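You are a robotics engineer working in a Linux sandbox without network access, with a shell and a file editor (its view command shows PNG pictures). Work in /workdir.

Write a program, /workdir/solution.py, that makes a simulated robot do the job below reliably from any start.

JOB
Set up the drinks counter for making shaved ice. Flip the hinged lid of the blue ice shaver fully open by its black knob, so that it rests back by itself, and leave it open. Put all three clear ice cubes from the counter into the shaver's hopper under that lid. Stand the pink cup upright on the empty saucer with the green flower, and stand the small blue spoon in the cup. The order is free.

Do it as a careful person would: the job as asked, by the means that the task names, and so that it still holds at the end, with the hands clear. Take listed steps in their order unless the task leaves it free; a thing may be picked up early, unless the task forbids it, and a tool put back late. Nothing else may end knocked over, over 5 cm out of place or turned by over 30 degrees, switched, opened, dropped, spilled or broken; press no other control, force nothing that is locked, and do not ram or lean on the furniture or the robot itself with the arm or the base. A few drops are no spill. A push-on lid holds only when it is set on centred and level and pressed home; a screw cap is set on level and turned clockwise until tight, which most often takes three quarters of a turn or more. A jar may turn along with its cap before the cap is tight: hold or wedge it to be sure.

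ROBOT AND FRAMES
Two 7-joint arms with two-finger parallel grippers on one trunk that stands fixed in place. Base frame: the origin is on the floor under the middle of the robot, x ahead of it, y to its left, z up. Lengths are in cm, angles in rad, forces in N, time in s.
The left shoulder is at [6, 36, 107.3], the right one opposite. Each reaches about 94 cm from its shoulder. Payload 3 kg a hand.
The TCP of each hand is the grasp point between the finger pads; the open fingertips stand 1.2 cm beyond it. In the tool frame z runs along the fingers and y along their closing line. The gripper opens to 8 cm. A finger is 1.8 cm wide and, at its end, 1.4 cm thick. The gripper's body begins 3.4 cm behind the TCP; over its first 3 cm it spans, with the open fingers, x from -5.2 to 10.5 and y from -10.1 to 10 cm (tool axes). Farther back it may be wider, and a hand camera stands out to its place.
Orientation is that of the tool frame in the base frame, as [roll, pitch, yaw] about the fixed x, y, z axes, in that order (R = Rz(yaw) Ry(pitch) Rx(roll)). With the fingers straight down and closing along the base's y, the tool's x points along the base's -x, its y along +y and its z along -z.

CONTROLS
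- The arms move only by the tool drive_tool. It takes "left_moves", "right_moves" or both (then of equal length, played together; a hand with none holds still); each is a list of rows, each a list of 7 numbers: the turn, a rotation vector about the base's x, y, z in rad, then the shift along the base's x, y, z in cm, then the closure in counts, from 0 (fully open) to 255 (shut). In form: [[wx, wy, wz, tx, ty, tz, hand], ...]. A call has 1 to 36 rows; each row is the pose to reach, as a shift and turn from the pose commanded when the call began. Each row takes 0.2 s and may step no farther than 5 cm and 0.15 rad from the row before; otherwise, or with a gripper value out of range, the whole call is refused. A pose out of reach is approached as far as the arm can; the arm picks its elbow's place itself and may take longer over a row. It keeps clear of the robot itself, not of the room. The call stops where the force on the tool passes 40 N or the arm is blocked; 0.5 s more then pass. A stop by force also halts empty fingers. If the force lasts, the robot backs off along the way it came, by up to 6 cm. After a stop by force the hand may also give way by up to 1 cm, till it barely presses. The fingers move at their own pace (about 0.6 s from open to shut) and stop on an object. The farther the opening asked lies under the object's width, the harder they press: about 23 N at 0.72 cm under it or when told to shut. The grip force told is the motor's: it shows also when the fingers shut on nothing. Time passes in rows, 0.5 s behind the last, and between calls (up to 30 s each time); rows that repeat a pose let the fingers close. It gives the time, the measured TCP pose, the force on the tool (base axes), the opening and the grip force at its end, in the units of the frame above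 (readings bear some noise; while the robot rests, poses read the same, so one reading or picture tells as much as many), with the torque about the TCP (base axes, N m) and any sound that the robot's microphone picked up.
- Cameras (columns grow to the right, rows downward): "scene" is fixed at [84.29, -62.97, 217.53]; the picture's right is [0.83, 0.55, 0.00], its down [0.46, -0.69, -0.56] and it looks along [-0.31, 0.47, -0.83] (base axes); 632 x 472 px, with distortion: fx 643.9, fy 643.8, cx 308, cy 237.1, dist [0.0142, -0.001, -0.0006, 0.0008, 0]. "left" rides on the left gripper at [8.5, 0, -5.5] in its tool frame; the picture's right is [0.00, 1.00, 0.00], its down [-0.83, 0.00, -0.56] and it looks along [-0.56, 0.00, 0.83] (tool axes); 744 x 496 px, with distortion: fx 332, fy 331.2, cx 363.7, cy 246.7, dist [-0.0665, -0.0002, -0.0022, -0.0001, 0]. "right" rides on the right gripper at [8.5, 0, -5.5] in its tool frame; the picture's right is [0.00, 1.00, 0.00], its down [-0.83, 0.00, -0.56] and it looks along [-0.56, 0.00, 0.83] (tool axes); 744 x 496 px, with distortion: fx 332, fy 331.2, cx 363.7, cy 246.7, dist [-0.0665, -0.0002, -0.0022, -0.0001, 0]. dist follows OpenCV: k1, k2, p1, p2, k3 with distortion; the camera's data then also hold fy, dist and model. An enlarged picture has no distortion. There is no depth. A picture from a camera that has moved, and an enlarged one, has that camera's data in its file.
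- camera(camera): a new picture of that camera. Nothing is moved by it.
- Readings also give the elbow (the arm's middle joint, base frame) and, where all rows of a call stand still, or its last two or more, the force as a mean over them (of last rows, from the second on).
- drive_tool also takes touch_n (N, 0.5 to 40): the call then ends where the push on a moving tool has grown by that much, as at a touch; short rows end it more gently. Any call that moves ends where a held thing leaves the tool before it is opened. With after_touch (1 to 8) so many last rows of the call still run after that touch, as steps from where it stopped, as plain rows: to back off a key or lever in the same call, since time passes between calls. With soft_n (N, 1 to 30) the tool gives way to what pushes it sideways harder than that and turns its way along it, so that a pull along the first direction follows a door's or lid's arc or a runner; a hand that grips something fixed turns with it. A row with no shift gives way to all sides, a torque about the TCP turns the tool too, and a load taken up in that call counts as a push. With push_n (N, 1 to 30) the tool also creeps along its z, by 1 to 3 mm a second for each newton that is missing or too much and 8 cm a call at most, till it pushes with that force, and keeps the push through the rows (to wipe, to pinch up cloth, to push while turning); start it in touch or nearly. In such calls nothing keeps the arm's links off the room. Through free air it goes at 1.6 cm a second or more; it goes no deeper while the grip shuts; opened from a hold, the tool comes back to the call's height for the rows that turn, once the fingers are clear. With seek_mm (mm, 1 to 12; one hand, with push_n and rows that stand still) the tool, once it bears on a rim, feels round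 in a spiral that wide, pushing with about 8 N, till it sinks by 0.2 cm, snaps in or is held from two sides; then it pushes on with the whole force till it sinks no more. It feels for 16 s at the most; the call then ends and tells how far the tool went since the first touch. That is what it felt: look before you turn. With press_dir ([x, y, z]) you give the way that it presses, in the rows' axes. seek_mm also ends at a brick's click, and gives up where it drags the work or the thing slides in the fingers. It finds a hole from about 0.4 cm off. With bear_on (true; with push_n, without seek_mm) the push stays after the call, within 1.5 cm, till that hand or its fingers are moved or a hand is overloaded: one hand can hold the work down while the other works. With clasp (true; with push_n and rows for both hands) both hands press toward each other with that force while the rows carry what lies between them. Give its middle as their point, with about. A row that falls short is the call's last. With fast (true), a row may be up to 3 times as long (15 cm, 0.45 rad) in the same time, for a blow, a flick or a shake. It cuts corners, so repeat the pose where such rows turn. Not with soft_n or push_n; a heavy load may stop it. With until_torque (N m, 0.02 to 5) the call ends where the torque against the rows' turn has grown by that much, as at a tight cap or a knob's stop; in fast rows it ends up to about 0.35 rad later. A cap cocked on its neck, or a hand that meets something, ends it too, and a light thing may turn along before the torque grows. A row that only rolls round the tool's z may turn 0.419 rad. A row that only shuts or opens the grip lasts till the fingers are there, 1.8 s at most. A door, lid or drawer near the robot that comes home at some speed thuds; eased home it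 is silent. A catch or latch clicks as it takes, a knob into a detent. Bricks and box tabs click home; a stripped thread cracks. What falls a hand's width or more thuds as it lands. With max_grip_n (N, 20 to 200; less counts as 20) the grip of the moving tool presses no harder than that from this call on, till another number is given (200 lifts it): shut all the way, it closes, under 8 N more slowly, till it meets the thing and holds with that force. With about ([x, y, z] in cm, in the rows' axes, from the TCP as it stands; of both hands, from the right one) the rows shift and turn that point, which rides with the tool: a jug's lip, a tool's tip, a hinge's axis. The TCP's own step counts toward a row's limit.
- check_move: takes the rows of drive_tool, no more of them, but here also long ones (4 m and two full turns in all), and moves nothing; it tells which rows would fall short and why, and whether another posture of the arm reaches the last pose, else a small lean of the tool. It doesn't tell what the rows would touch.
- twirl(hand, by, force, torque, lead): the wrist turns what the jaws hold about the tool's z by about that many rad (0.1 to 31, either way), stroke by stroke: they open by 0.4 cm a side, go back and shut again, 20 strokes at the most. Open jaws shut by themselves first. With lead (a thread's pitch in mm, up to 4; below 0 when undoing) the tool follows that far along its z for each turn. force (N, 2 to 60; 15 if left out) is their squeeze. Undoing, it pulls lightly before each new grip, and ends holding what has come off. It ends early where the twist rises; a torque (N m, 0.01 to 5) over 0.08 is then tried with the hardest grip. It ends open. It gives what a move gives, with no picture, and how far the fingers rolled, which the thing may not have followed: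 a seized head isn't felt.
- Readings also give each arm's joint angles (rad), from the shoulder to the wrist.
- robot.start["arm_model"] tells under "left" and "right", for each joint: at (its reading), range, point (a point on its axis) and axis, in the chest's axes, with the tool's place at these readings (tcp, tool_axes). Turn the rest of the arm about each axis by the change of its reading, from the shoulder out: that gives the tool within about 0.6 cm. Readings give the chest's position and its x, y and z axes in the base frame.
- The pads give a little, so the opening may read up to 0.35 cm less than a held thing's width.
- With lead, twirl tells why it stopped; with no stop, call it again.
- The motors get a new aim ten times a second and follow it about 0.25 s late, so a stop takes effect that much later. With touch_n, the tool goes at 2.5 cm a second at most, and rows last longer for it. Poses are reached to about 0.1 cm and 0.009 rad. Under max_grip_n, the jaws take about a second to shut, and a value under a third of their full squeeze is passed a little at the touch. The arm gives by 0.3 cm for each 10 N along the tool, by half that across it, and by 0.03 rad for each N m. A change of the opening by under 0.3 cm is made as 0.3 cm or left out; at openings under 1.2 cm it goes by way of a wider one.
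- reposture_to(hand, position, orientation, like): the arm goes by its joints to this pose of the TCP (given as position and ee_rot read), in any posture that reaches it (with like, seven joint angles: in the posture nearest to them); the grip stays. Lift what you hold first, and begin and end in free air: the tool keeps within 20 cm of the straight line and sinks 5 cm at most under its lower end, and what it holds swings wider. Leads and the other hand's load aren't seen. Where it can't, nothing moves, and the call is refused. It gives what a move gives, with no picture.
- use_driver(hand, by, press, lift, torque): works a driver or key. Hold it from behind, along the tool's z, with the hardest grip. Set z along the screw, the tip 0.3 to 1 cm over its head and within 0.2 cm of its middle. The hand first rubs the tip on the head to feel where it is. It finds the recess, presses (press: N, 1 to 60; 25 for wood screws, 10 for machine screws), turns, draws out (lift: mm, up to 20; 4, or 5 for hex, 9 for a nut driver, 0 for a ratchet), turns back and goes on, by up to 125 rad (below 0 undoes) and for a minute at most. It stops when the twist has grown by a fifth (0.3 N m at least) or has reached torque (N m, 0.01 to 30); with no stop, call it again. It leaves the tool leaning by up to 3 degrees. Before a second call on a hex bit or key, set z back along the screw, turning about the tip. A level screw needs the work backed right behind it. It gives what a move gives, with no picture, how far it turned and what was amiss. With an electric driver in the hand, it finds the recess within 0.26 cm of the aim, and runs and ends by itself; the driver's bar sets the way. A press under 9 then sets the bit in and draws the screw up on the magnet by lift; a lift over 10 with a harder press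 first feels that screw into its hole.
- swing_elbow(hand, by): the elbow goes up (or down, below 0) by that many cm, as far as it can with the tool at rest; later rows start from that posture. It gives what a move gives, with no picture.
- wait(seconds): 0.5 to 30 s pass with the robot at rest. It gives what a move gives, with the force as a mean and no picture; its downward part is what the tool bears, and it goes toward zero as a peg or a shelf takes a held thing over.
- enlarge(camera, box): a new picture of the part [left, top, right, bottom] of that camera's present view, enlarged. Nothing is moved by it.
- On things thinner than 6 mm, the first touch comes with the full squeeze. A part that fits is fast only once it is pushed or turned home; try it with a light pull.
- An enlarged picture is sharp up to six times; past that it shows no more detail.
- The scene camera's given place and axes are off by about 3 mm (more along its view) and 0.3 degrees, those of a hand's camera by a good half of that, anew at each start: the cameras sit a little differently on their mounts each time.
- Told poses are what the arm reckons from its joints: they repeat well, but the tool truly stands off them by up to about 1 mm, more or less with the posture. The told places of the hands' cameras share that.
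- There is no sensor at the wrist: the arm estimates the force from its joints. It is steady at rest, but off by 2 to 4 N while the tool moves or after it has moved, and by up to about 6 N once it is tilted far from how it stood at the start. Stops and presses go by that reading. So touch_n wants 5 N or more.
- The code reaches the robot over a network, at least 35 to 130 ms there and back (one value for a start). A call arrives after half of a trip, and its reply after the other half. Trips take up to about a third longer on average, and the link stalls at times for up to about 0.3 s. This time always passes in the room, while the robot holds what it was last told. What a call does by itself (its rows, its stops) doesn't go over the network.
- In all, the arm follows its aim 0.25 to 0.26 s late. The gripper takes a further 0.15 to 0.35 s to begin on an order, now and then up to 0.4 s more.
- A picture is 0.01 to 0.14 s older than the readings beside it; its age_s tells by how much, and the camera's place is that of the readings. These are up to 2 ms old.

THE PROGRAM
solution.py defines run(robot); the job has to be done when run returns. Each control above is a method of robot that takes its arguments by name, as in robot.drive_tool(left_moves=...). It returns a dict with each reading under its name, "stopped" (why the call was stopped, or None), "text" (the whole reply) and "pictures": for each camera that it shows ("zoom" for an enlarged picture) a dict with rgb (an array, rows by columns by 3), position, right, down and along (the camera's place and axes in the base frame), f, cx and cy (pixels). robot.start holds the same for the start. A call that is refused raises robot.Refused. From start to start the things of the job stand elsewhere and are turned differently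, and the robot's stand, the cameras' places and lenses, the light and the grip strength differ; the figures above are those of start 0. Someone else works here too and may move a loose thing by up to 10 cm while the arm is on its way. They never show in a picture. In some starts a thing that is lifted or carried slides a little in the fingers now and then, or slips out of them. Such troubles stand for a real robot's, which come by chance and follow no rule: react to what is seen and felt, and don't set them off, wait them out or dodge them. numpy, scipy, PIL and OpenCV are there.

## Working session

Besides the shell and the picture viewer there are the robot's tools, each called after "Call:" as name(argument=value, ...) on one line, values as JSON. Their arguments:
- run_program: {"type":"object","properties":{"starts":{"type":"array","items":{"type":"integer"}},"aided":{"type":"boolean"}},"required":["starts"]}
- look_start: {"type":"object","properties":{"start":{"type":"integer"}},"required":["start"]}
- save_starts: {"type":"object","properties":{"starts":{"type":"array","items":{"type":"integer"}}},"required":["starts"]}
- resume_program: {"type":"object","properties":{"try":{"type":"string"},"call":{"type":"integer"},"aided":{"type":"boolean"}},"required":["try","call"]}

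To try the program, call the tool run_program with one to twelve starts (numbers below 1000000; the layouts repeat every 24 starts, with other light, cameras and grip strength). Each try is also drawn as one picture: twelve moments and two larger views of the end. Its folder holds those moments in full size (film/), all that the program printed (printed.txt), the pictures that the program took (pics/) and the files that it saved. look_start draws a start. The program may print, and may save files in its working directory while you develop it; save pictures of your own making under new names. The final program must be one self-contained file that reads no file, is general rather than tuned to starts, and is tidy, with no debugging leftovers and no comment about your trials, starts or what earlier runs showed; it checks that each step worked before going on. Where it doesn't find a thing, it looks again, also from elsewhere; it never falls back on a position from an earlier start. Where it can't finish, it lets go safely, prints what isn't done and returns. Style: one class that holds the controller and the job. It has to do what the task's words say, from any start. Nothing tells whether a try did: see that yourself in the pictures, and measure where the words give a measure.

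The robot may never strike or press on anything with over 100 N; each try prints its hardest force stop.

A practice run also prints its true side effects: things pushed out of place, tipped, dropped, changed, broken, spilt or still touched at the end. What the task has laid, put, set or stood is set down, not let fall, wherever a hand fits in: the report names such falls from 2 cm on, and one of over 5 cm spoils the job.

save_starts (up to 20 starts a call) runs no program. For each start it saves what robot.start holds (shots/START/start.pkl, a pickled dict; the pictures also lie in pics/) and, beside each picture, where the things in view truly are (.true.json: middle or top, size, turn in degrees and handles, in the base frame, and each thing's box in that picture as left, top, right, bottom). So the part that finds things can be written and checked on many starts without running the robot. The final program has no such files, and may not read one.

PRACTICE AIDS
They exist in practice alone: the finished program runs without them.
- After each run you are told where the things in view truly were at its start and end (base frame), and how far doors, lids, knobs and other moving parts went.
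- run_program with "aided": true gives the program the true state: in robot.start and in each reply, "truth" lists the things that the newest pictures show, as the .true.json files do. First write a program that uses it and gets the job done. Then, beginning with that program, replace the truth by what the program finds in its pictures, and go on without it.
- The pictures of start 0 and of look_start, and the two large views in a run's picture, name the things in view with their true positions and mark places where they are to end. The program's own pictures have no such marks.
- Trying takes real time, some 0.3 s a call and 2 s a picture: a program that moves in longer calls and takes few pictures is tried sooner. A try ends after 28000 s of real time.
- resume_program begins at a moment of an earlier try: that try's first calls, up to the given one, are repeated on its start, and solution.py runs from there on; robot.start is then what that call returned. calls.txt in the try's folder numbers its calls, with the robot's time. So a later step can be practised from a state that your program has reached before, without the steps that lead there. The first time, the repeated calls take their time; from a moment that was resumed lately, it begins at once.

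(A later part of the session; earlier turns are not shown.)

```bash
cd /workdir && cat -n src/p4_job.py | sed -n 1,290p
```

```text
     1	    # ---------------------------------------------------------------- taking and setting down
     2	
     3	    def take(self, name, plan_grasp, widths, shape, feel_counter=False):
     4	        """Goes to a thing, looks where it is now, grips it and lifts it. Gives the hand that holds it.
     5	
     6	        plan_grasp gives a plan with the thing's frame, the grasp in it, the opening and where the fingers close.
     7	        """
     8	        plan = plan_grasp()
     9	        for _ in range(5):
    10	            hand, _, _ = self.begin(plan, plan and plan["opening"])
    11	            moved = self.look_again(hand, name, plan["frame"])
    12	            seen_from, plan = self.aim[hand][0], plan_grasp()
    13	            if plan and plan["hand"] == hand and moved < 2 and np.linalg.norm(plan["positions"][0] - seen_from) < 6:
    14	                break
    15	        else:
    16	            raise RuntimeError("the %s does not stay where it was seen" % name)
    17	        hand, positions, axes = self.begin(plan, plan["opening"])
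    18	        grasp = plan["closes"]
    19	        if feel_counter:
    20	            self.move(hand, positions[1:grasp], axes[1:grasp], 1.5, touch_n=8)
    21	            self.glide(hand, positions[grasp] - 0.5 * UP, axes[grasp], 0.2, touch_n=5)
    22	            touched = self.pose(hand)[0][2] - positions[grasp][2]
    23	            if touched > 0.3:
    24	                raise RuntimeError("the fingers landed on something above the counter")
    25	            self.move(hand, positions[grasp] + (touched + 0.06) * UP, axes[grasp])
    26	        else:
    27	            self.move(hand, positions[1:grasp + 1], axes[1:grasp + 1], 1.5, touch_n=8)
    28	        if not widths[0] < self.grip(hand, 0.0) < widths[1]:
    29	            self.empty_places += [plan["frame"][0]] if self.width(hand) < 0.1 else []
    30	            self.grip(hand, plan["opening"])
    31	            self.glide(hand, positions[grasp::-1], axes[grasp::-1], 1.5)
    32	            raise RuntimeError("the fingers did not close on the %s" % name)
    33	        self.load[hand] = dict(name=name, shape=shape, widths=widths, grasp=plan["grasp"], first_grasp=plan["grasp"])
    34	        if name == "cube":
    35	            self.cubes = [cube for cube in self.cubes if cube is not plan["frame"]]
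    36	        else:
    37	            setattr(self, name, None)
    38	        self.carry(hand, positions[grasp + 1:plan["lifted"] + 1], axes[grasp + 1:plan["lifted"] + 1], 1.5)
    39	        return hand
    40	
    41	    def held_frame(self, hand):
    42	        """Where the held thing is; a grasp is the tool's pose in the thing's frame."""
    43	        return compose(self.pose(hand), inverse(self.load[hand]["grasp"]))
    44	
    45	    def check_hold(self, hand):
    46	        load = self.load[hand]
    47	        if load and not load["widths"][0] < self.width(hand) < load["widths"][1]:
    48	            self.load[hand] = None
    49	            raise RuntimeError("the %s slipped out of the fingers" % load["name"])
    50	
    51	    def carry(self, hand, positions, axes, pace, **options):
    52	        try:
    53	            self.move(hand, positions, axes, pace, **options)
    54	        finally:
    55	            self.check_hold(hand)
    56	
    57	    def begin_loaded(self, hand, plan):
    58	        try:
    59	            return self.begin(plan)
    60	        finally:
    61	            self.check_hold(hand)
    62	
    63	    def let_go(self, hand, opening):
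    64	        """Opens the fingers and gives the frame in which the thing was left."""
    65	        frame = self.held_frame(hand)
    66	        self.grip(hand, opening)
    67	        self.load[hand] = None
    68	        return frame
    69	
    70	    def carry_keys(self, frame, grasp, spot, swing, bend, height):
    71	        """Key poses of the tool that lift a thing, carry it round a bend and stand it level on a spot."""
    72	        final = turn(UP, swing) @ levelled(frame[1])
    73	        start, end = (np.where(UP > 0, COUNTER + height[:, None], p) for p in (frame[0], spot))
    74	        start[:, 2] = np.maximum(start[:, 2], frame[0][2])
    75	        middle = (start + end) / 2 - bend[:, None] * AHEAD
    76	        middle[:, 0], middle[:, 2] = np.maximum(middle[:, 0], self.front + 5), start[:, 2]
    77	        halfway = turn(UP, swing / 2) @ levelled(frame[1])
    78	        keys = [frame, (start, frame[1]), (middle, halfway), (end, final), (spot, final)]
    79	        return [compose(key, grasp) for key in keys]
    80	
    81	    def bring_over(self, hand, spots, spot_cost, without=()):
    82	        """Carries the held thing until it hangs level over one of the spots. Gives the pose that sets it down.
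    83	
    84	        The thing stays low and level on the way, unless the arm has to change its posture to get there.
    85	        """
    86	        load, frame = self.load[hand], self.held_frame(hand)
    87	        lowest = -np.min(load["shape"][:, 2] - load["shape"][:, 3])
    88	        heights = np.array([3.2, 5.0, 9.0, 15.0]) + lowest
    89	        which, swing, bend, height = combinations(range(len(spots)), np.arange(-180, 180, 10), [0, 8, 16], heights)
    90	        which = which.astype(int)
    91	        keys = self.carry_keys(frame, load["grasp"], spots[which], swing, bend, height)
    92	        cost = spot_cost[which] + 0.004 * np.abs(swing) + 0.04 * bend + 0.2 * np.abs(height - heights[1])
    93	        if load["name"] == "spoon":
    94	            cost += 4 * np.maximum(0.7 - (turn(UP, swing) @ frame[1])[:, 0, 0], 0)
    95	        clearance = {"balls": self.tool_balls(hand, 3.0), "solids": self.solids(without), "floor": COUNTER - 0.5}
    96	        plan = self.choose([hand], stroke(keys, [2, 10, 10, 3]), cost, from_here=True, **clearance)
    97	        if plan:
    98	            corners = [2, 12, 22] if np.linalg.norm(plan["positions"][22] - plan["positions"][2]) < 3 else slice(2, 23)
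    99	            self.carry(hand, plan["positions"][corners], plan["axes"][corners], 3.6)
   100	        else:
   101	            usable = (bend == 0) & (height > heights[0])
   102	            positions, axes = stroke(keys[3:], [3])
   103	            plan = self.choose([hand], (positions[usable], axes[usable]), cost[usable], **clearance)
   104	            self.begin_loaded(hand, plan)
   105	        return plan["positions"][-1], plan["axes"][-1]
   106	
   107	    def set_down(self, hand, position, axes, opening):
   108	        """Lowers the held thing until it is felt to stand, lets go and draws back. Gives its frame."""
   109	        self.carry(hand, position + 1.5 * UP, axes, 1.5, touch_n=8)
   110	        self.glide(hand, position - 0.6 * UP, axes, 0.3, touch_n=5)
   111	        self.check_hold(hand)
   112	        frame = self.let_go(hand, opening)
   113	        self.glide(hand, self.aim[hand][0] - 5.5 * unit(axes[:, 2] - 0.5 * UP), axes, 1.5)
   114	        return frame
   115	
   116	    def put_aside(self, hand, near):
   117	        """Stands the held thing on a free part of the counter, as near to the given place as may be.
   118	
   119	        A spoon is laid with its bowl away from the robot, where its handle is easiest to take.
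   120	        """
   121	        load = self.load[hand]
   122	        x, y = combinations(self.front + np.arange(9, 36, 3), np.arange(self.end + 9, 40, 3))
   123	        spots = np.c_[x, y, np.full(len(x), COUNTER - np.min(load["shape"][:, 2] - load["shape"][:, 3]))]
   124	        size = np.linalg.norm(load["shape"][:, :2], axis=1).max()
   125	        room = gaps(spots[:, None], size, self.solids(), cap=9.0)
   126	        cost = np.where(room > 2, 0.1 * np.linalg.norm(spots[:, :2] - near[:2], axis=1) - 0.3 * room, np.inf)
   127	        best = np.argsort(cost)[:6]
   128	        position, axes = self.bring_over(hand, spots[best], cost[best])
   129	        at, turned = self.set_down(hand, position, axes, self.width(hand) + 2)
   130	        frame = np.r_[at[:2], spots[0, 2]], levelled(turned)
   131	        if load["name"] == "cube":
   132	            self.cubes.append(frame)
   133	        else:
   134	            setattr(self, load["name"], frame)
   135	
   136	    # ---------------------------------------------------------------- the lid
   137	
   138	    def lid_is_open(self):
   139	        """The pictures need to show this only roughly once the lid has been felt on its stop."""
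   140	        return self.lid >= LID_OPEN - (8.0 if self.lid_felt_home else 3.5)
   141	
   142	    def open_lid(self):
   143	        """Swings the lid open by its knob. What the arm cannot follow of the arc, the fingertips finish."""
   144	        self.inspect_shaver()
   145	        if self.lid < LID_STAYS - 8:
   146	            self.swing_lid()
   147	            self.inspect_shaver()
   148	        if LID_STAYS - 8 <= self.lid and not self.lid_is_open():
   149	            self.press_lid_back()
   150	            self.inspect_shaver()
   151	        if not self.lid_is_open():
   152	            raise RuntimeError("the lid stands at only %.0f degrees" % self.lid)
   153	
   154	    def plan_swing(self):
   155	        """A stroke that pinches the knob and swings the lid back as far as the arm can follow.
   156	
   157	        The round knob pivots between the fingers, so the hand need not turn as far as the lid.
   158	        """
   159	        count, draw = 12000, self.random.uniform
   160	        last = np.minimum(draw(LID_STAYS, LID_OPEN + 14, count), LID_OPEN + 3)
   161	        bearing, flip = draw(-30, 100, count), 180.0 * self.random.integers(2, size=count)
   162	        first_lean, last_lean = draw(0, 55, count), draw(55, 115, count)
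   163	        share = np.linspace(0, 1, 15)
   164	        angles = self.lid + (last[:, None] - self.lid) * share
   165	        lean = first_lean[:, None] + (last_lean - first_lean)[:, None] * share
   166	        in_lid = turn(UP, bearing)[:, None] @ turn(LEFT, -lean) @ turn(UP, flip)[:, None] @ FINGERS_DOWN
   167	        positions, axes = compose(self.lid_frame(angles), (KNOB + 0.15 * UP - 0.3 * in_lid[..., 2], in_lid))
   168	        way_in = stroke([(positions[:, 0] - 5 * axes[:, 0, :, 2], axes[:, 0]), (positions[:, 0], axes[:, 0])], [3])
   169	        away = (positions[:, -1] - draw(3, 9, (count, 1)) * axes[:, -1, :, 2]
   170	                + draw(0, 3, (count, 1)) * self.lid_frame(last)[1][..., 2])
   171	        nod = turn(axes[:, -1, :, 1], draw(-25, 25, count))
   172	        way_out = stroke([(positions[:, -1], axes[:, -1]), (away, nod @ axes[:, -1])], [4])
   173	        path = tuple(np.concatenate([a[:, :-1], b, c[:, 1:]], 1) for a, b, c in zip(way_in, (positions, axes), way_out))
   174	        lid = np.pad(angles, ((0, 0), (3, 4)), "edge")
   175	        cost = 0.12 * (LID_OPEN + 3 - last) + 1.0 * (last < LID_OPEN + 3) + 0.004 * np.abs(bearing) + 0.3 * (flip > 0)
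   176	        balls = hand_balls(KNOB_WIDTH + 1.5)
   177	        ends = gaps(placed(placed(balls[:, :3], *compose(inverse(self.lid_frame(last)), (away, path[1][:, -1]))),
   178	                           *self.shaver), balls[:, 3], [self.lid_plate(0.0)])
   179	        keep = ends > 1.2
   180	        balls[:, 3] += 0.25
   181	        plan = self.choose(HANDS, (path[0][keep], path[1][keep]), cost[keep], balls, self.solids(without=["lid"]),
   182	                           margin=0.2, lid=lid[keep])
   183	        return plan and dict(plan, last=last[keep][plan["index"]])
   184	
   185	    def swing_lid(self):
   186	        """Pinches the knob lightly, takes it round the hinge and lets go."""
   187	        plan = self.plan_swing()
   188	        hand, positions, axes = self.begin(plan, KNOB_WIDTH + 1.8)
   189	        positions, axes = self.follow_shaver(hand, positions, axes)
   190	        self.move(hand, positions[1:4], axes[1:4], 1.7, touch_n=8)
   191	        if self.grip(hand, KNOB_WIDTH - 0.4) < KNOB_WIDTH - 0.25:
   192	            raise RuntimeError("the fingers did not close on the knob")
   193	        self.move(hand, positions[4:16], axes[4:16], 1.5)
   194	        self.glide(hand, positions[16:18], axes[16:18], 1.0, touch_n=8)
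   195	        self.lid = min(plan["last"], LID_OPEN)
   196	        self.grip(hand, KNOB_WIDTH + 1.5)
   197	        if not self.glide(hand, positions[18:], axes[18:], 1.5):
   198	            self.back_off(hand)
   199	
   200	    def plan_press(self):
   201	        """A stroke that lays the shut fingertips against the lid and eases it back onto its stop."""
   202	        radius, across, pitch, bearing, roll = combinations(
   203	            [7.5, 9.0], [-2, 0, 2], [35, 50, 65, 80], [-35, -15, 0, 15, 35], [-90, -45, 0, 45, 90, 180])
   204	        axes = self.shaver[1] @ turn(UP, bearing) @ turn(LEFT, -pitch) @ turn(UP, roll) @ FINGERS_DOWN
   205	        angles = np.linspace(self.lid - 22, LID_OPEN + 3, 8)
   206	        origins, frames = self.lid_frame(angles)
   207	        normals = frames[:, :, 2]
   208	        balls = hand_balls(0.0)
   209	        foremost = np.einsum("nij,pj,mi->nmp", axes, balls[balls[:, 2] > 1, :3], normals).max(-1)
   210	        touch = np.c_[HINGE[0] - radius, across, np.full(len(radius), 26.05)]
   211	        positions = origins + apply(frames, touch[:, None]) - (foremost[..., None] + 0.001) * normals
   212	        path = positions, np.repeat(axes[:, None], len(angles), 1)
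   213	        cost = 0.01 * np.abs(pitch - 65) + 0.1 * np.abs(across) + 0.003 * np.abs(roll)
   214	        return self.choose(HANDS, path, cost, balls, self.solids(without=["lid"]),
   215	                           lid=np.tile(np.maximum(angles, self.lid), (len(cost), 1)))
   216	
   217	    def press_lid_back(self):
   218	        hand, positions, axes = self.begin(self.plan_press(), 0.0)
   219	        self.glide(hand, positions[1:], axes[1:], 0.8, touch_n=6)
   220	        self.lid, self.lid_felt_home = LID_OPEN, np.linalg.norm(self.pose(hand)[0] - positions[-1]) < 1.0
   221	        self.move(hand, positions[0], axes[0], 2.0)
   222	
   223	    # ---------------------------------------------------------------- the ice
   224	
   225	    def ice_is_loaded(self):
   226	        return self.loaded >= CUBES and not self.cubes
   227	
   228	    def load_ice(self):
   229	        """Puts one more cube into the hopper. A hand that cannot reach deep into it passes the cube to the other."""
   230	        if self.lid < LID_OPEN - 10:
   231	            raise RuntimeError("the lid is not open")
   232	        if not self.cubes:
   233	            raise RuntimeError("an ice cube was not found")
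   234	        level = np.array([0.0, 0.0, 0.55]), turn(LEFT, -15.0) @ FINGERS_DOWN
   235	        trial = {hand: self.plan_release(hand, level, 4.0) for hand in HANDS}
   236	        good = [hand for hand in HANDS if trial[hand] and trial[hand]["fall"] < 2]
   237	        good = good or [hand for hand in HANDS if trial[hand]]
   238	        hand = self.take("cube", lambda: self.plan_cube_grasp(good) or self.plan_cube_grasp(HANDS), (2.2, 3.2),
   239	                         as_balls(cube_corners()))
   240	        for _ in range(3):
   241	            plan = self.plan_release(hand, self.load[hand]["grasp"], 4.5)
   242	            if hand not in good and (plan is None or plan["fall"] > 2.3):
   243	                return self.put_aside(hand, self.shaver[0] - 22 * AHEAD + 8 * LEFT)
   244	            positions, axes = self.follow_shaver(*self.begin_loaded(hand, plan))
   245	            self.carry(hand, positions[1], axes[1], 1.5, touch_n=8)
   246	            self.glide(hand, positions[-1], axes[-1], 1.0, touch_n=6)
   247	            self.check_hold(hand)
   248	            self.hopper_spots.append(self.held_frame(hand)[0])
   249	            height = placed(cube_corners(), *self.held_frame(hand))[:, 2].min() - COUNTER - HOPPER_FLOOR
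   250	            if height < max(3.4, plan["fall"] + 0.4):
   251	                self.release_cube(hand)
   252	                return self.move(hand, positions[0], axes[0], 1.5)
   253	            self.carry(hand, positions[0], axes[0], 1.5)
   254	        raise RuntimeError("the cube did not get down into the hopper")
   255	
   256	    def release_cube(self, hand):
   257	        """Opens the fingers as far as the hopper allows, then feels just above whether the cube has left them."""
   258	        at, axes = self.aim[hand]
   259	        openings = np.arange(self.width(hand) + 0.6, 4.6, 0.15)
   260	        balls = np.array([hand_balls(opening) for opening in openings])
   261	        room = gaps(placed(balls[..., :3], at, axes), balls[..., 3], self.solids())
   262	        opening = np.max(openings, initial=openings[0], where=room > 0.15)
   263	        self.let_go(hand, opening)
   264	        self.loaded += 1
   265	        for more in (0.7, 1.3, 1.9):
   266	            self.move(hand, at + 2.6 * UP, axes, 1.0)
   267	            if self.grip(hand, 1.5) < 2.0:
   268	                return
   269	            self.glide(hand, at, axes, 1.0, touch_n=6)
   270	            self.grip(hand, opening + more)
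   271	        raise RuntimeError("the cube stays between the fingers")
   272	
   273	    def plan_cube_grasp(self, hands):
   274	        """The best grasp on any cube that lies about: across two faces, leaning as need be.
   275	
   276	        In tight places the fingers open less, or the hand stands aside and the fingers draw the cube in.
   277	        """
   278	        for opening, shifts in ((5.0, [0]), (4.1, [0]), (OPEN, [-1.9, 1.9])):
   279	            face, twist, pitch, roll, steep, shift = combinations(
   280	                [0, 90, 180, 270], [0, -14, 14], np.arange(-50, 51, 10), [0, -12, 12], [0, 1], shifts)
   281	            flush = turn(UP, face) @ turn(LEFT, pitch) @ FINGERS_DOWN
   282	            in_cube = turn(UP, face + twist) @ turn(AHEAD, roll) @ turn(LEFT, pitch) @ FINGERS_DOWN
   283	            cost = (pitch / 40) ** 2 + np.abs(twist) / 10 + np.abs(roll) / 7 + 0.2 * steep
   284	            back = 0.55 + 0.0035 * np.abs(pitch)[:, None]
   285	            plans = []
   286	            for cube in self.cubes:
   287	                at, axes = compose(cube, (shift[:, None] * in_cube[..., 1] - back * in_cube[..., 2], in_cube))
   288	                above = at + 7.5 * unit(steep[:, None] * 1.5 * UP - axes[..., 2])
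   289	                others = [box(-CUBE_HALF, CUBE_HALF, *c) for c in self.cubes if c is not cube]
   290	                plan = self.choose(hands, stroke([(above, axes), (at, axes)], [4]), cost, hand_balls(opening),
```

```bash
cd /workdir && cat -n src/p4_job.py | sed -n 290,530p
```

```text
   290	                plan = self.choose(hands, stroke([(above, axes), (at, axes)], [4]), cost, hand_balls(opening),
   291	                                   self.solids(without=["cubes"]) + others, floor=COUNTER + 0.15)
   292	                if plan:
   293	                    i = plan["index"]
   294	                    there_and_back = {key: np.r_[plan[key], plan[key][-2::-1]] for key in ("positions", "axes")}
   295	                    plans.append(dict(plan, frame=cube, grasp=(-back[i] * flush[i, :, 2], flush[i]), opening=opening,
   296	                                      closes=4, lifted=8, **there_and_back))
   297	                    if plan["cost"] < 2.5 and cube is self.cubes[0]:
   298	                        break
   299	            if plans:
   300	                best = min(plans, key=lambda plan: plan["cost"])
   301	                self.cubes.sort(key=lambda cube: cube is not best["frame"])
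   302	                return best
   303	        return None
   304	
   305	    def plan_release(self, hand, grasp, most_fall):
   306	        """A stroke that lowers a held cube as deep into the hopper as the hand will go, filling it from the back."""
   307	        count, draw = 1500, self.random.uniform
   308	        bearing, flip = draw(-55, 55, count), 180.0 * (draw(0, 1, count) < 0.3)
   309	        lean = turn(AHEAD, draw(-5, 5, count)) @ turn(LEFT, -draw(-8, 38, count))
   310	        axes = self.shaver[1] @ turn(UP, bearing) @ lean @ turn(UP, flip) @ FINGERS_DOWN
   311	        cube_at, cube_axes = inverse(grasp)
   312	        corners = placed(cube_corners(), cube_at, cube_axes)
   313	        balls = np.r_[hand_balls(2 * CUBE_HALF[0] + 0.6), as_balls(corners, -0.1)]
   314	        spot = draw(-3.1, 3.1, (count, 1)) * heading(bearing) + draw(-0.8, 0.8, (count, 1)) * heading(bearing + 90)
   315	        lowest = self.shaver[0] + spot @ self.shaver[1].T - apply(axes, cube_at)
   316	        lowest[:, 2] = COUNTER + HOPPER_FLOOR - placed(corners, np.zeros(3), axes)[..., 2].min(1)
   317	        falls = np.arange(most_fall, 0.4, -0.25)
   318	        points = placed(balls[:, :3], lowest[:, None] + falls[:, None] * UP, axes[:, None])
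   319	        clear = np.logical_and.accumulate(gaps(points, balls[:, 3], self.solids(), cap=1.0) > 0.37, axis=1)
   320	        fall = falls[np.maximum(clear.sum(1) - 1, 0)]
   321	        low = lowest + fall[:, None] * UP
   322	        middle = low + apply(axes, cube_at)
   323	        crowd = sum(np.maximum(3.2 - np.linalg.norm((middle - other)[:, :2], axis=1), 0) for other in self.hopper_spots)
   324	        tipped = 1 - np.abs((axes @ cube_axes)[:, 2]).max(1)
   325	        depth = {0: -0.6, 1: 0.3}.get(self.loaded, 0) * spot[:, 0]
   326	        cost = 0.3 * fall + 4 * np.maximum(fall - 1.8, 0) + 1.5 * crowd + 3 * tipped + depth
   327	        keep = np.flatnonzero(clear[:, 0])
   328	        if not len(keep):
   329	            return None
   330	        path = stroke([(lowest[keep] + 8.5 * UP, axes[keep]), (low[keep], axes[keep])], [6])
   331	        plan = self.choose([hand], path, cost[keep], balls, self.solids())
   332	        return plan and dict(plan, fall=fall[keep[plan["index"]]])
   333	
   334	    # ---------------------------------------------------------------- the cup
   335	
   336	    def cup_is_set(self):
   337	        return (self.cup is not None and self.saucer is not None and self.cup[1][2, 2] > 0.98
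   338	                and np.linalg.norm(self.cup[0][:2] - self.saucer[:2]) < 1.5)
   339	
   340	    def plan_cup_grasp(self):
   341	        """A pinch of the cup's wall from which the cup can be carried to the saucer."""
   342	        slope = np.degrees(np.arctan2(CUP_RIM - CUP_FOOT, CUP_HEIGHT))
   343	        bearing, flip, pitch, swing, bend, height = combinations(np.arange(0, 360, 20), [0, 180], [0, -25, 25],
   344	                                                                 np.arange(-120, 121, 30), [0, 8, 16], [3.2, 6])
   345	        wall = turn(UP, bearing) @ turn(AHEAD, -slope)
   346	        grasp = (apply(wall, -1.6 * UP) + apply(turn(UP, bearing), np.array([0, CUP_RIM - 0.15, CUP_HEIGHT])),
   347	                 wall @ turn(LEFT, pitch) @ turn(UP, flip) @ FINGERS_DOWN)
   348	        keys = self.carry_keys(self.cup, grasp, self.saucer + SAUCER_WELL * UP, swing, bend, height)
   349	        at, axes = keys[0]
   350	        path = stroke([(at + 7 * compose(self.cup, (at, wall))[1][..., 2], axes)] + keys, [3, 2, 10, 10, 3])
   351	        cost = np.abs(pitch) / 25 + 0.004 * np.abs(swing) + 0.04 * bend
   352	        rim = np.r_[circle(CUP_RIM, CUP_HEIGHT, 12), circle(CUP_FOOT, 0, 8)]
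   353	        solids = self.solids(without=["cup", "saucer"])
   354	        carried = placed(rim, *compose(path, inverse((grasp[0][:, None], grasp[1][:, None]))))[:, 5:]
   355	        cost = np.where(gaps(carried, 0.0, solids, cap=1.0).min(1) > 0.5, cost, cost + 50)
   356	        plan = self.choose(HANDS, path, cost, hand_balls(3.0), solids)
   357	        return plan and dict(plan, frame=self.cup, grasp=(grasp[0][plan["index"]], grasp[1][plan["index"]]),
   358	                             opening=3.0, closes=3, lifted=5)
   359	
   360	    def set_cup(self):
   361	        """Carries the cup over the saucer, looks at both, sets it down and checks how it stands."""
   362	        if self.cup is None or self.saucer is None:
   363	            raise RuntimeError("the %s was not found" % ("saucer" if self.cup else "cup"))
   364	        shape = as_balls(np.r_[circle(CUP_RIM, CUP_HEIGHT, 16), circle(4.1, 3.3, 12), circle(CUP_FOOT, 0, 12)])
   365	        hand = self.take("cup", self.plan_cup_grasp, (0.1, 1.2), shape)
   366	        if self.spoon and not self.spoon_lies_flat():
   367	            self.spoon = None
   368	        for _ in range(4):
   369	            aimed_at = self.saucer
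   370	            position, axes = self.bring_over(hand, (aimed_at + SAUCER_WELL * UP)[None], np.zeros(1), without=["saucer"])
   371	            self.look_at_cup_and_saucer(hand)
   372	            if np.linalg.norm(self.saucer - aimed_at) < 1 and self.held_frame(hand)[1][2, 2] > 0.95:
   373	                break
   374	        else:
   375	            raise RuntimeError("the saucer does not stay where it was seen")
   376	        upright = self.saucer + SAUCER_WELL * UP, levelled(self.held_frame(hand)[1])
   377	        position, axes = compose(upright, self.load[hand]["grasp"])
   378	        self.carry(hand, np.r_[position[:2], self.aim[hand][0][2]], axes, 1.0)
   379	        self.cup = self.set_down(hand, position, axes, 3.0)
   380	        self.inspect_cup()
   381	        if not self.cup_is_set():
   382	            raise RuntimeError("the cup does not stand in the middle of the saucer")
   383	
   384	    # ---------------------------------------------------------------- the spoon
   385	
   386	    def spoon_lies_flat(self):
   387	        return abs(self.spoon[1][2, 0]) < 0.5
   388	
   389	    def spoon_is_in_cup(self):
   390	        return (self.spoon is not None and self.cup is not None and not self.spoon_lies_flat()
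   391	                and np.linalg.norm(self.spoon[0][:2] - self.cup[0][:2]) < CUP_RIM)
   392	
   393	    def plan_stand(self, hand, grasp):
   394	        """A stroke that lowers the held spoon, bowl first, to just above where it will lean in the cup."""
   395	        bearing, slope, roll, rise = combinations(np.arange(0, 360, 15), [45, 53], [0, -20, 20], [1, 0])
   396	        axes = turn(UP, bearing) @ turn(LEFT, slope) @ turn(AHEAD, roll)
   397	        outward = (2.2 - 0.11 * (slope - 45))[:, None] * heading(bearing)
   398	        frames = [(self.cup[0] + (CUP_FLOOR + lift) * UP + share * outward - SPOON_HALF * axes[..., 0], axes)
   399	                  for share, lift in ((0.45, 8.5), (0.8, 2), (1, 0.3))]
   400	        keys = [compose(frame, grasp) for frame in frames]
   401	        at, turned = keys[-1]
   402	        path = stroke(keys + [(at + 6 * unit(rise[:, None] * UP - turned[..., 2]), turned)], [3, 2, 3])
   403	        swept = placed(SPOON_BALLS[:, :3], *stroke(frames, [3, 2]))
   404	        room = gaps(swept, SPOON_BALLS[:, 3], self.solids(without=["cup", "saucer"]))
   405	        cost = (slope - 45) / 8 + np.abs(roll) / 25 + 0.1 * rise + 50 * (room.min(1) < 0.5)
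   406	        plan = self.choose([hand], path, cost, hand_balls(2.6), self.solids(without=["spoon"]))
   407	        return plan if plan and plan["cost"] < 50 else None
   408	
   409	    def plan_spoon_grasp(self):
   410	        """A pinch of the spoon's handle, if possible one with which it can then be stood in the cup."""
   411	        along, lean, flip = combinations([-3.5, -4.8], [0, 12, 25, 38, -15, -30, -45], [0, 180])
   412	        in_spoon = turn(LEFT, -lean) @ turn(UP, flip) @ FINGERS_DOWN
   413	        tips = placed(np.array([[-0.9, 0, 1.2], [0.9, 0, 1.2]]), np.zeros(3), in_spoon)
   414	        grasp = np.c_[along - tips[..., 0].mean(1), np.zeros(len(tips)), -0.2 - tips[..., 2].min(1)], in_spoon
   415	        at, axes = compose(self.spoon, grasp)
   416	        keys = at + 8 * unit(UP - axes[..., 2]), at + 1.2 * UP, at, at + 4 * UP
   417	        path = stroke([(key, axes) for key in keys], [3, 1, 2])
   418	        plans = []
   419	        for hand, i in itertools.product(HANDS, range(len(lean))):
   420	            cost = np.array([abs(lean[i] - 8) / 25 + 0.3 * (along[0] - along[i])])
   421	            plan = self.choose([hand], (path[0][i:i + 1], path[1][i:i + 1]), cost, hand_balls(2.8),
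   422	                               self.solids(without=["spoon"]), floor=COUNTER - 0.3)
   423	            if plan:
   424	                plans.append(dict(plan, frame=self.spoon, grasp=(grasp[0][i], grasp[1][i]), opening=2.8,
   425	                                  closes=4, lifted=6))
   426	        plans.sort(key=lambda plan: plan["cost"])
   427	        stands = ((plan, self.plan_stand(plan["hand"], plan["grasp"])) for plan in plans)
   428	        fitting = list(itertools.islice(((plan["cost"] + stand["cost"], plan) for plan, stand in stands if stand), 5))
   429	        return min(fitting, key=lambda pair: pair[0])[1] if fitting else next(iter(plans), None)
   430	
   431	    def stand_spoon(self):
   432	        """Brings the spoon over the cup, looks at both, leans it in and checks how it stands."""
   433	        if not self.cup_is_set():
   434	            raise RuntimeError("the cup is not on the saucer")
   435	        if self.spoon is None:
   436	            self.inspect_cup()
   437	            if self.spoon_is_in_cup():
   438	                return
   439	            raise RuntimeError("the spoon was not found")
   440	        hand = self.take("spoon", self.plan_spoon_grasp, (0.3, 1.4), SPOON_BALLS, feel_counter=True)
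   441	        for tolerance in (0.7, 0.7, 1.0, 1.5, 1.5):
   442	            plan = self.plan_stand(hand, self.load[hand]["grasp"])
   443	            if plan is None:
   444	                return self.put_aside(hand, np.array([self.front + 15, 0.0]))
   445	            _, positions, axes = self.begin_loaded(hand, plan)
   446	            if self.look_at_spoon_and_cup(hand) > tolerance:
   447	                continue
   448	            self.glide(hand, positions[1:6], axes[1:6], 1.2, touch_n=6)
   449	            self.check_hold(hand)
   450	            tip = placed(SPOON_HALF * AHEAD[None], *self.held_frame(hand))[0]
   451	            if tip[2] < self.cup[0][2] + 2.5:
   452	                break
   453	            self.carry(hand, positions[0], axes[0], 1.5)
   454	        else:
   455	            raise RuntimeError("the spoon did not get down into the cup")
   456	        self.spoon = self.let_go(hand, 2.6)
   457	        self.move(hand, positions[6:], axes[6:], 1.5)
   458	        self.inspect_cup()
   459	        if not self.spoon_is_in_cup():
   460	            raise RuntimeError("the spoon does not stand in the cup")
   461	
   462	    # ---------------------------------------------------------------- the job
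   463	
   464	    def parts(self):
   465	        """The parts of the job: what each is called, whether it holds now, and the step that works on it."""
   466	        return [("the lid is fully open", self.lid_is_open(), self.open_lid),
   467	                ("all ice cubes are in the hopper", self.ice_is_loaded(), self.load_ice),
   468	                ("the cup stands on the saucer", self.cup_is_set(), self.set_cup),
   469	                ("the spoon stands in the cup", self.spoon_is_in_cup(), self.stand_spoon)]
   470	
   471	    def attempt(self, step):
   472	        """Runs a step; after a setback, frees the hands. Tells whether the step went through."""
   473	        try:
   474	            step()
   475	            return True
   476	        except (RuntimeError, self.robot.Refused) as setback:
   477	            print("Setback: %s." % setback)
   478	        for hand in HANDS:
   479	            try:
   480	                self.free(hand)
   481	            except (RuntimeError, self.robot.Refused) as setback:
   482	                print("Setback while freeing the %s hand: %s." % (hand, setback))
   483	        return False
   484	
   485	    def free(self, hand):
   486	        """Sets down what the hand holds and takes it out into the open."""
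   487	        with contextlib.suppress(RuntimeError):
   488	            self.check_hold(hand)
   489	        if self.load[hand] is None and self.reading[hand + "_grip_force"] > 3:
   490	            self.grip(hand, min(OPEN, self.width(hand) + 1.5))
   491	        self.back_off(hand)
   492	        if self.load[hand] is not None:
   493	            self.put_aside(hand, self.held_frame(hand)[0])
   494	
   495	    def clear_hands(self):
   496	        for hand in HANDS:
   497	            self.free(hand)
   498	            self.park(hand)
   499	
   500	    def work(self):
   501	        """Works on the open parts in turn, looking round anew after each setback, until all hold or are given up."""
   502	        setbacks, checked = [0] * len(self.parts()), False
   503	        for _ in range(40):
   504	            open_parts = [(setbacks[i] // 2, i, step) for i, (_, done, step) in enumerate(self.parts())
   505	                          if not done and setbacks[i] < 8]
   506	            if open_parts:
   507	                _, i, step = min(open_parts)
   508	                checked = False
   509	                if not self.attempt(step):
   510	                    setbacks[i] += 1
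   511	                    self.attempt(self.survey)
   512	            elif checked:
   513	                return
   514	            else:
   515	                checked = self.attempt(self.final_look) or self.attempt(self.survey)
   516	
   517	    def run(self):
   518	        self.first_survey()
   519	        if any(self.attempt(self.survey) for _ in range(4)):
   520	            self.work()
   521	        self.attempt(self.clear_hands)
   522	        for name, done, _ in self.parts():
   523	            print(("Done: %s." if done else "NOT DONE: %s.") % name)
   524	
   525	
   526	def run(robot):
   527	    ShavedIceSetup(robot).run()
```

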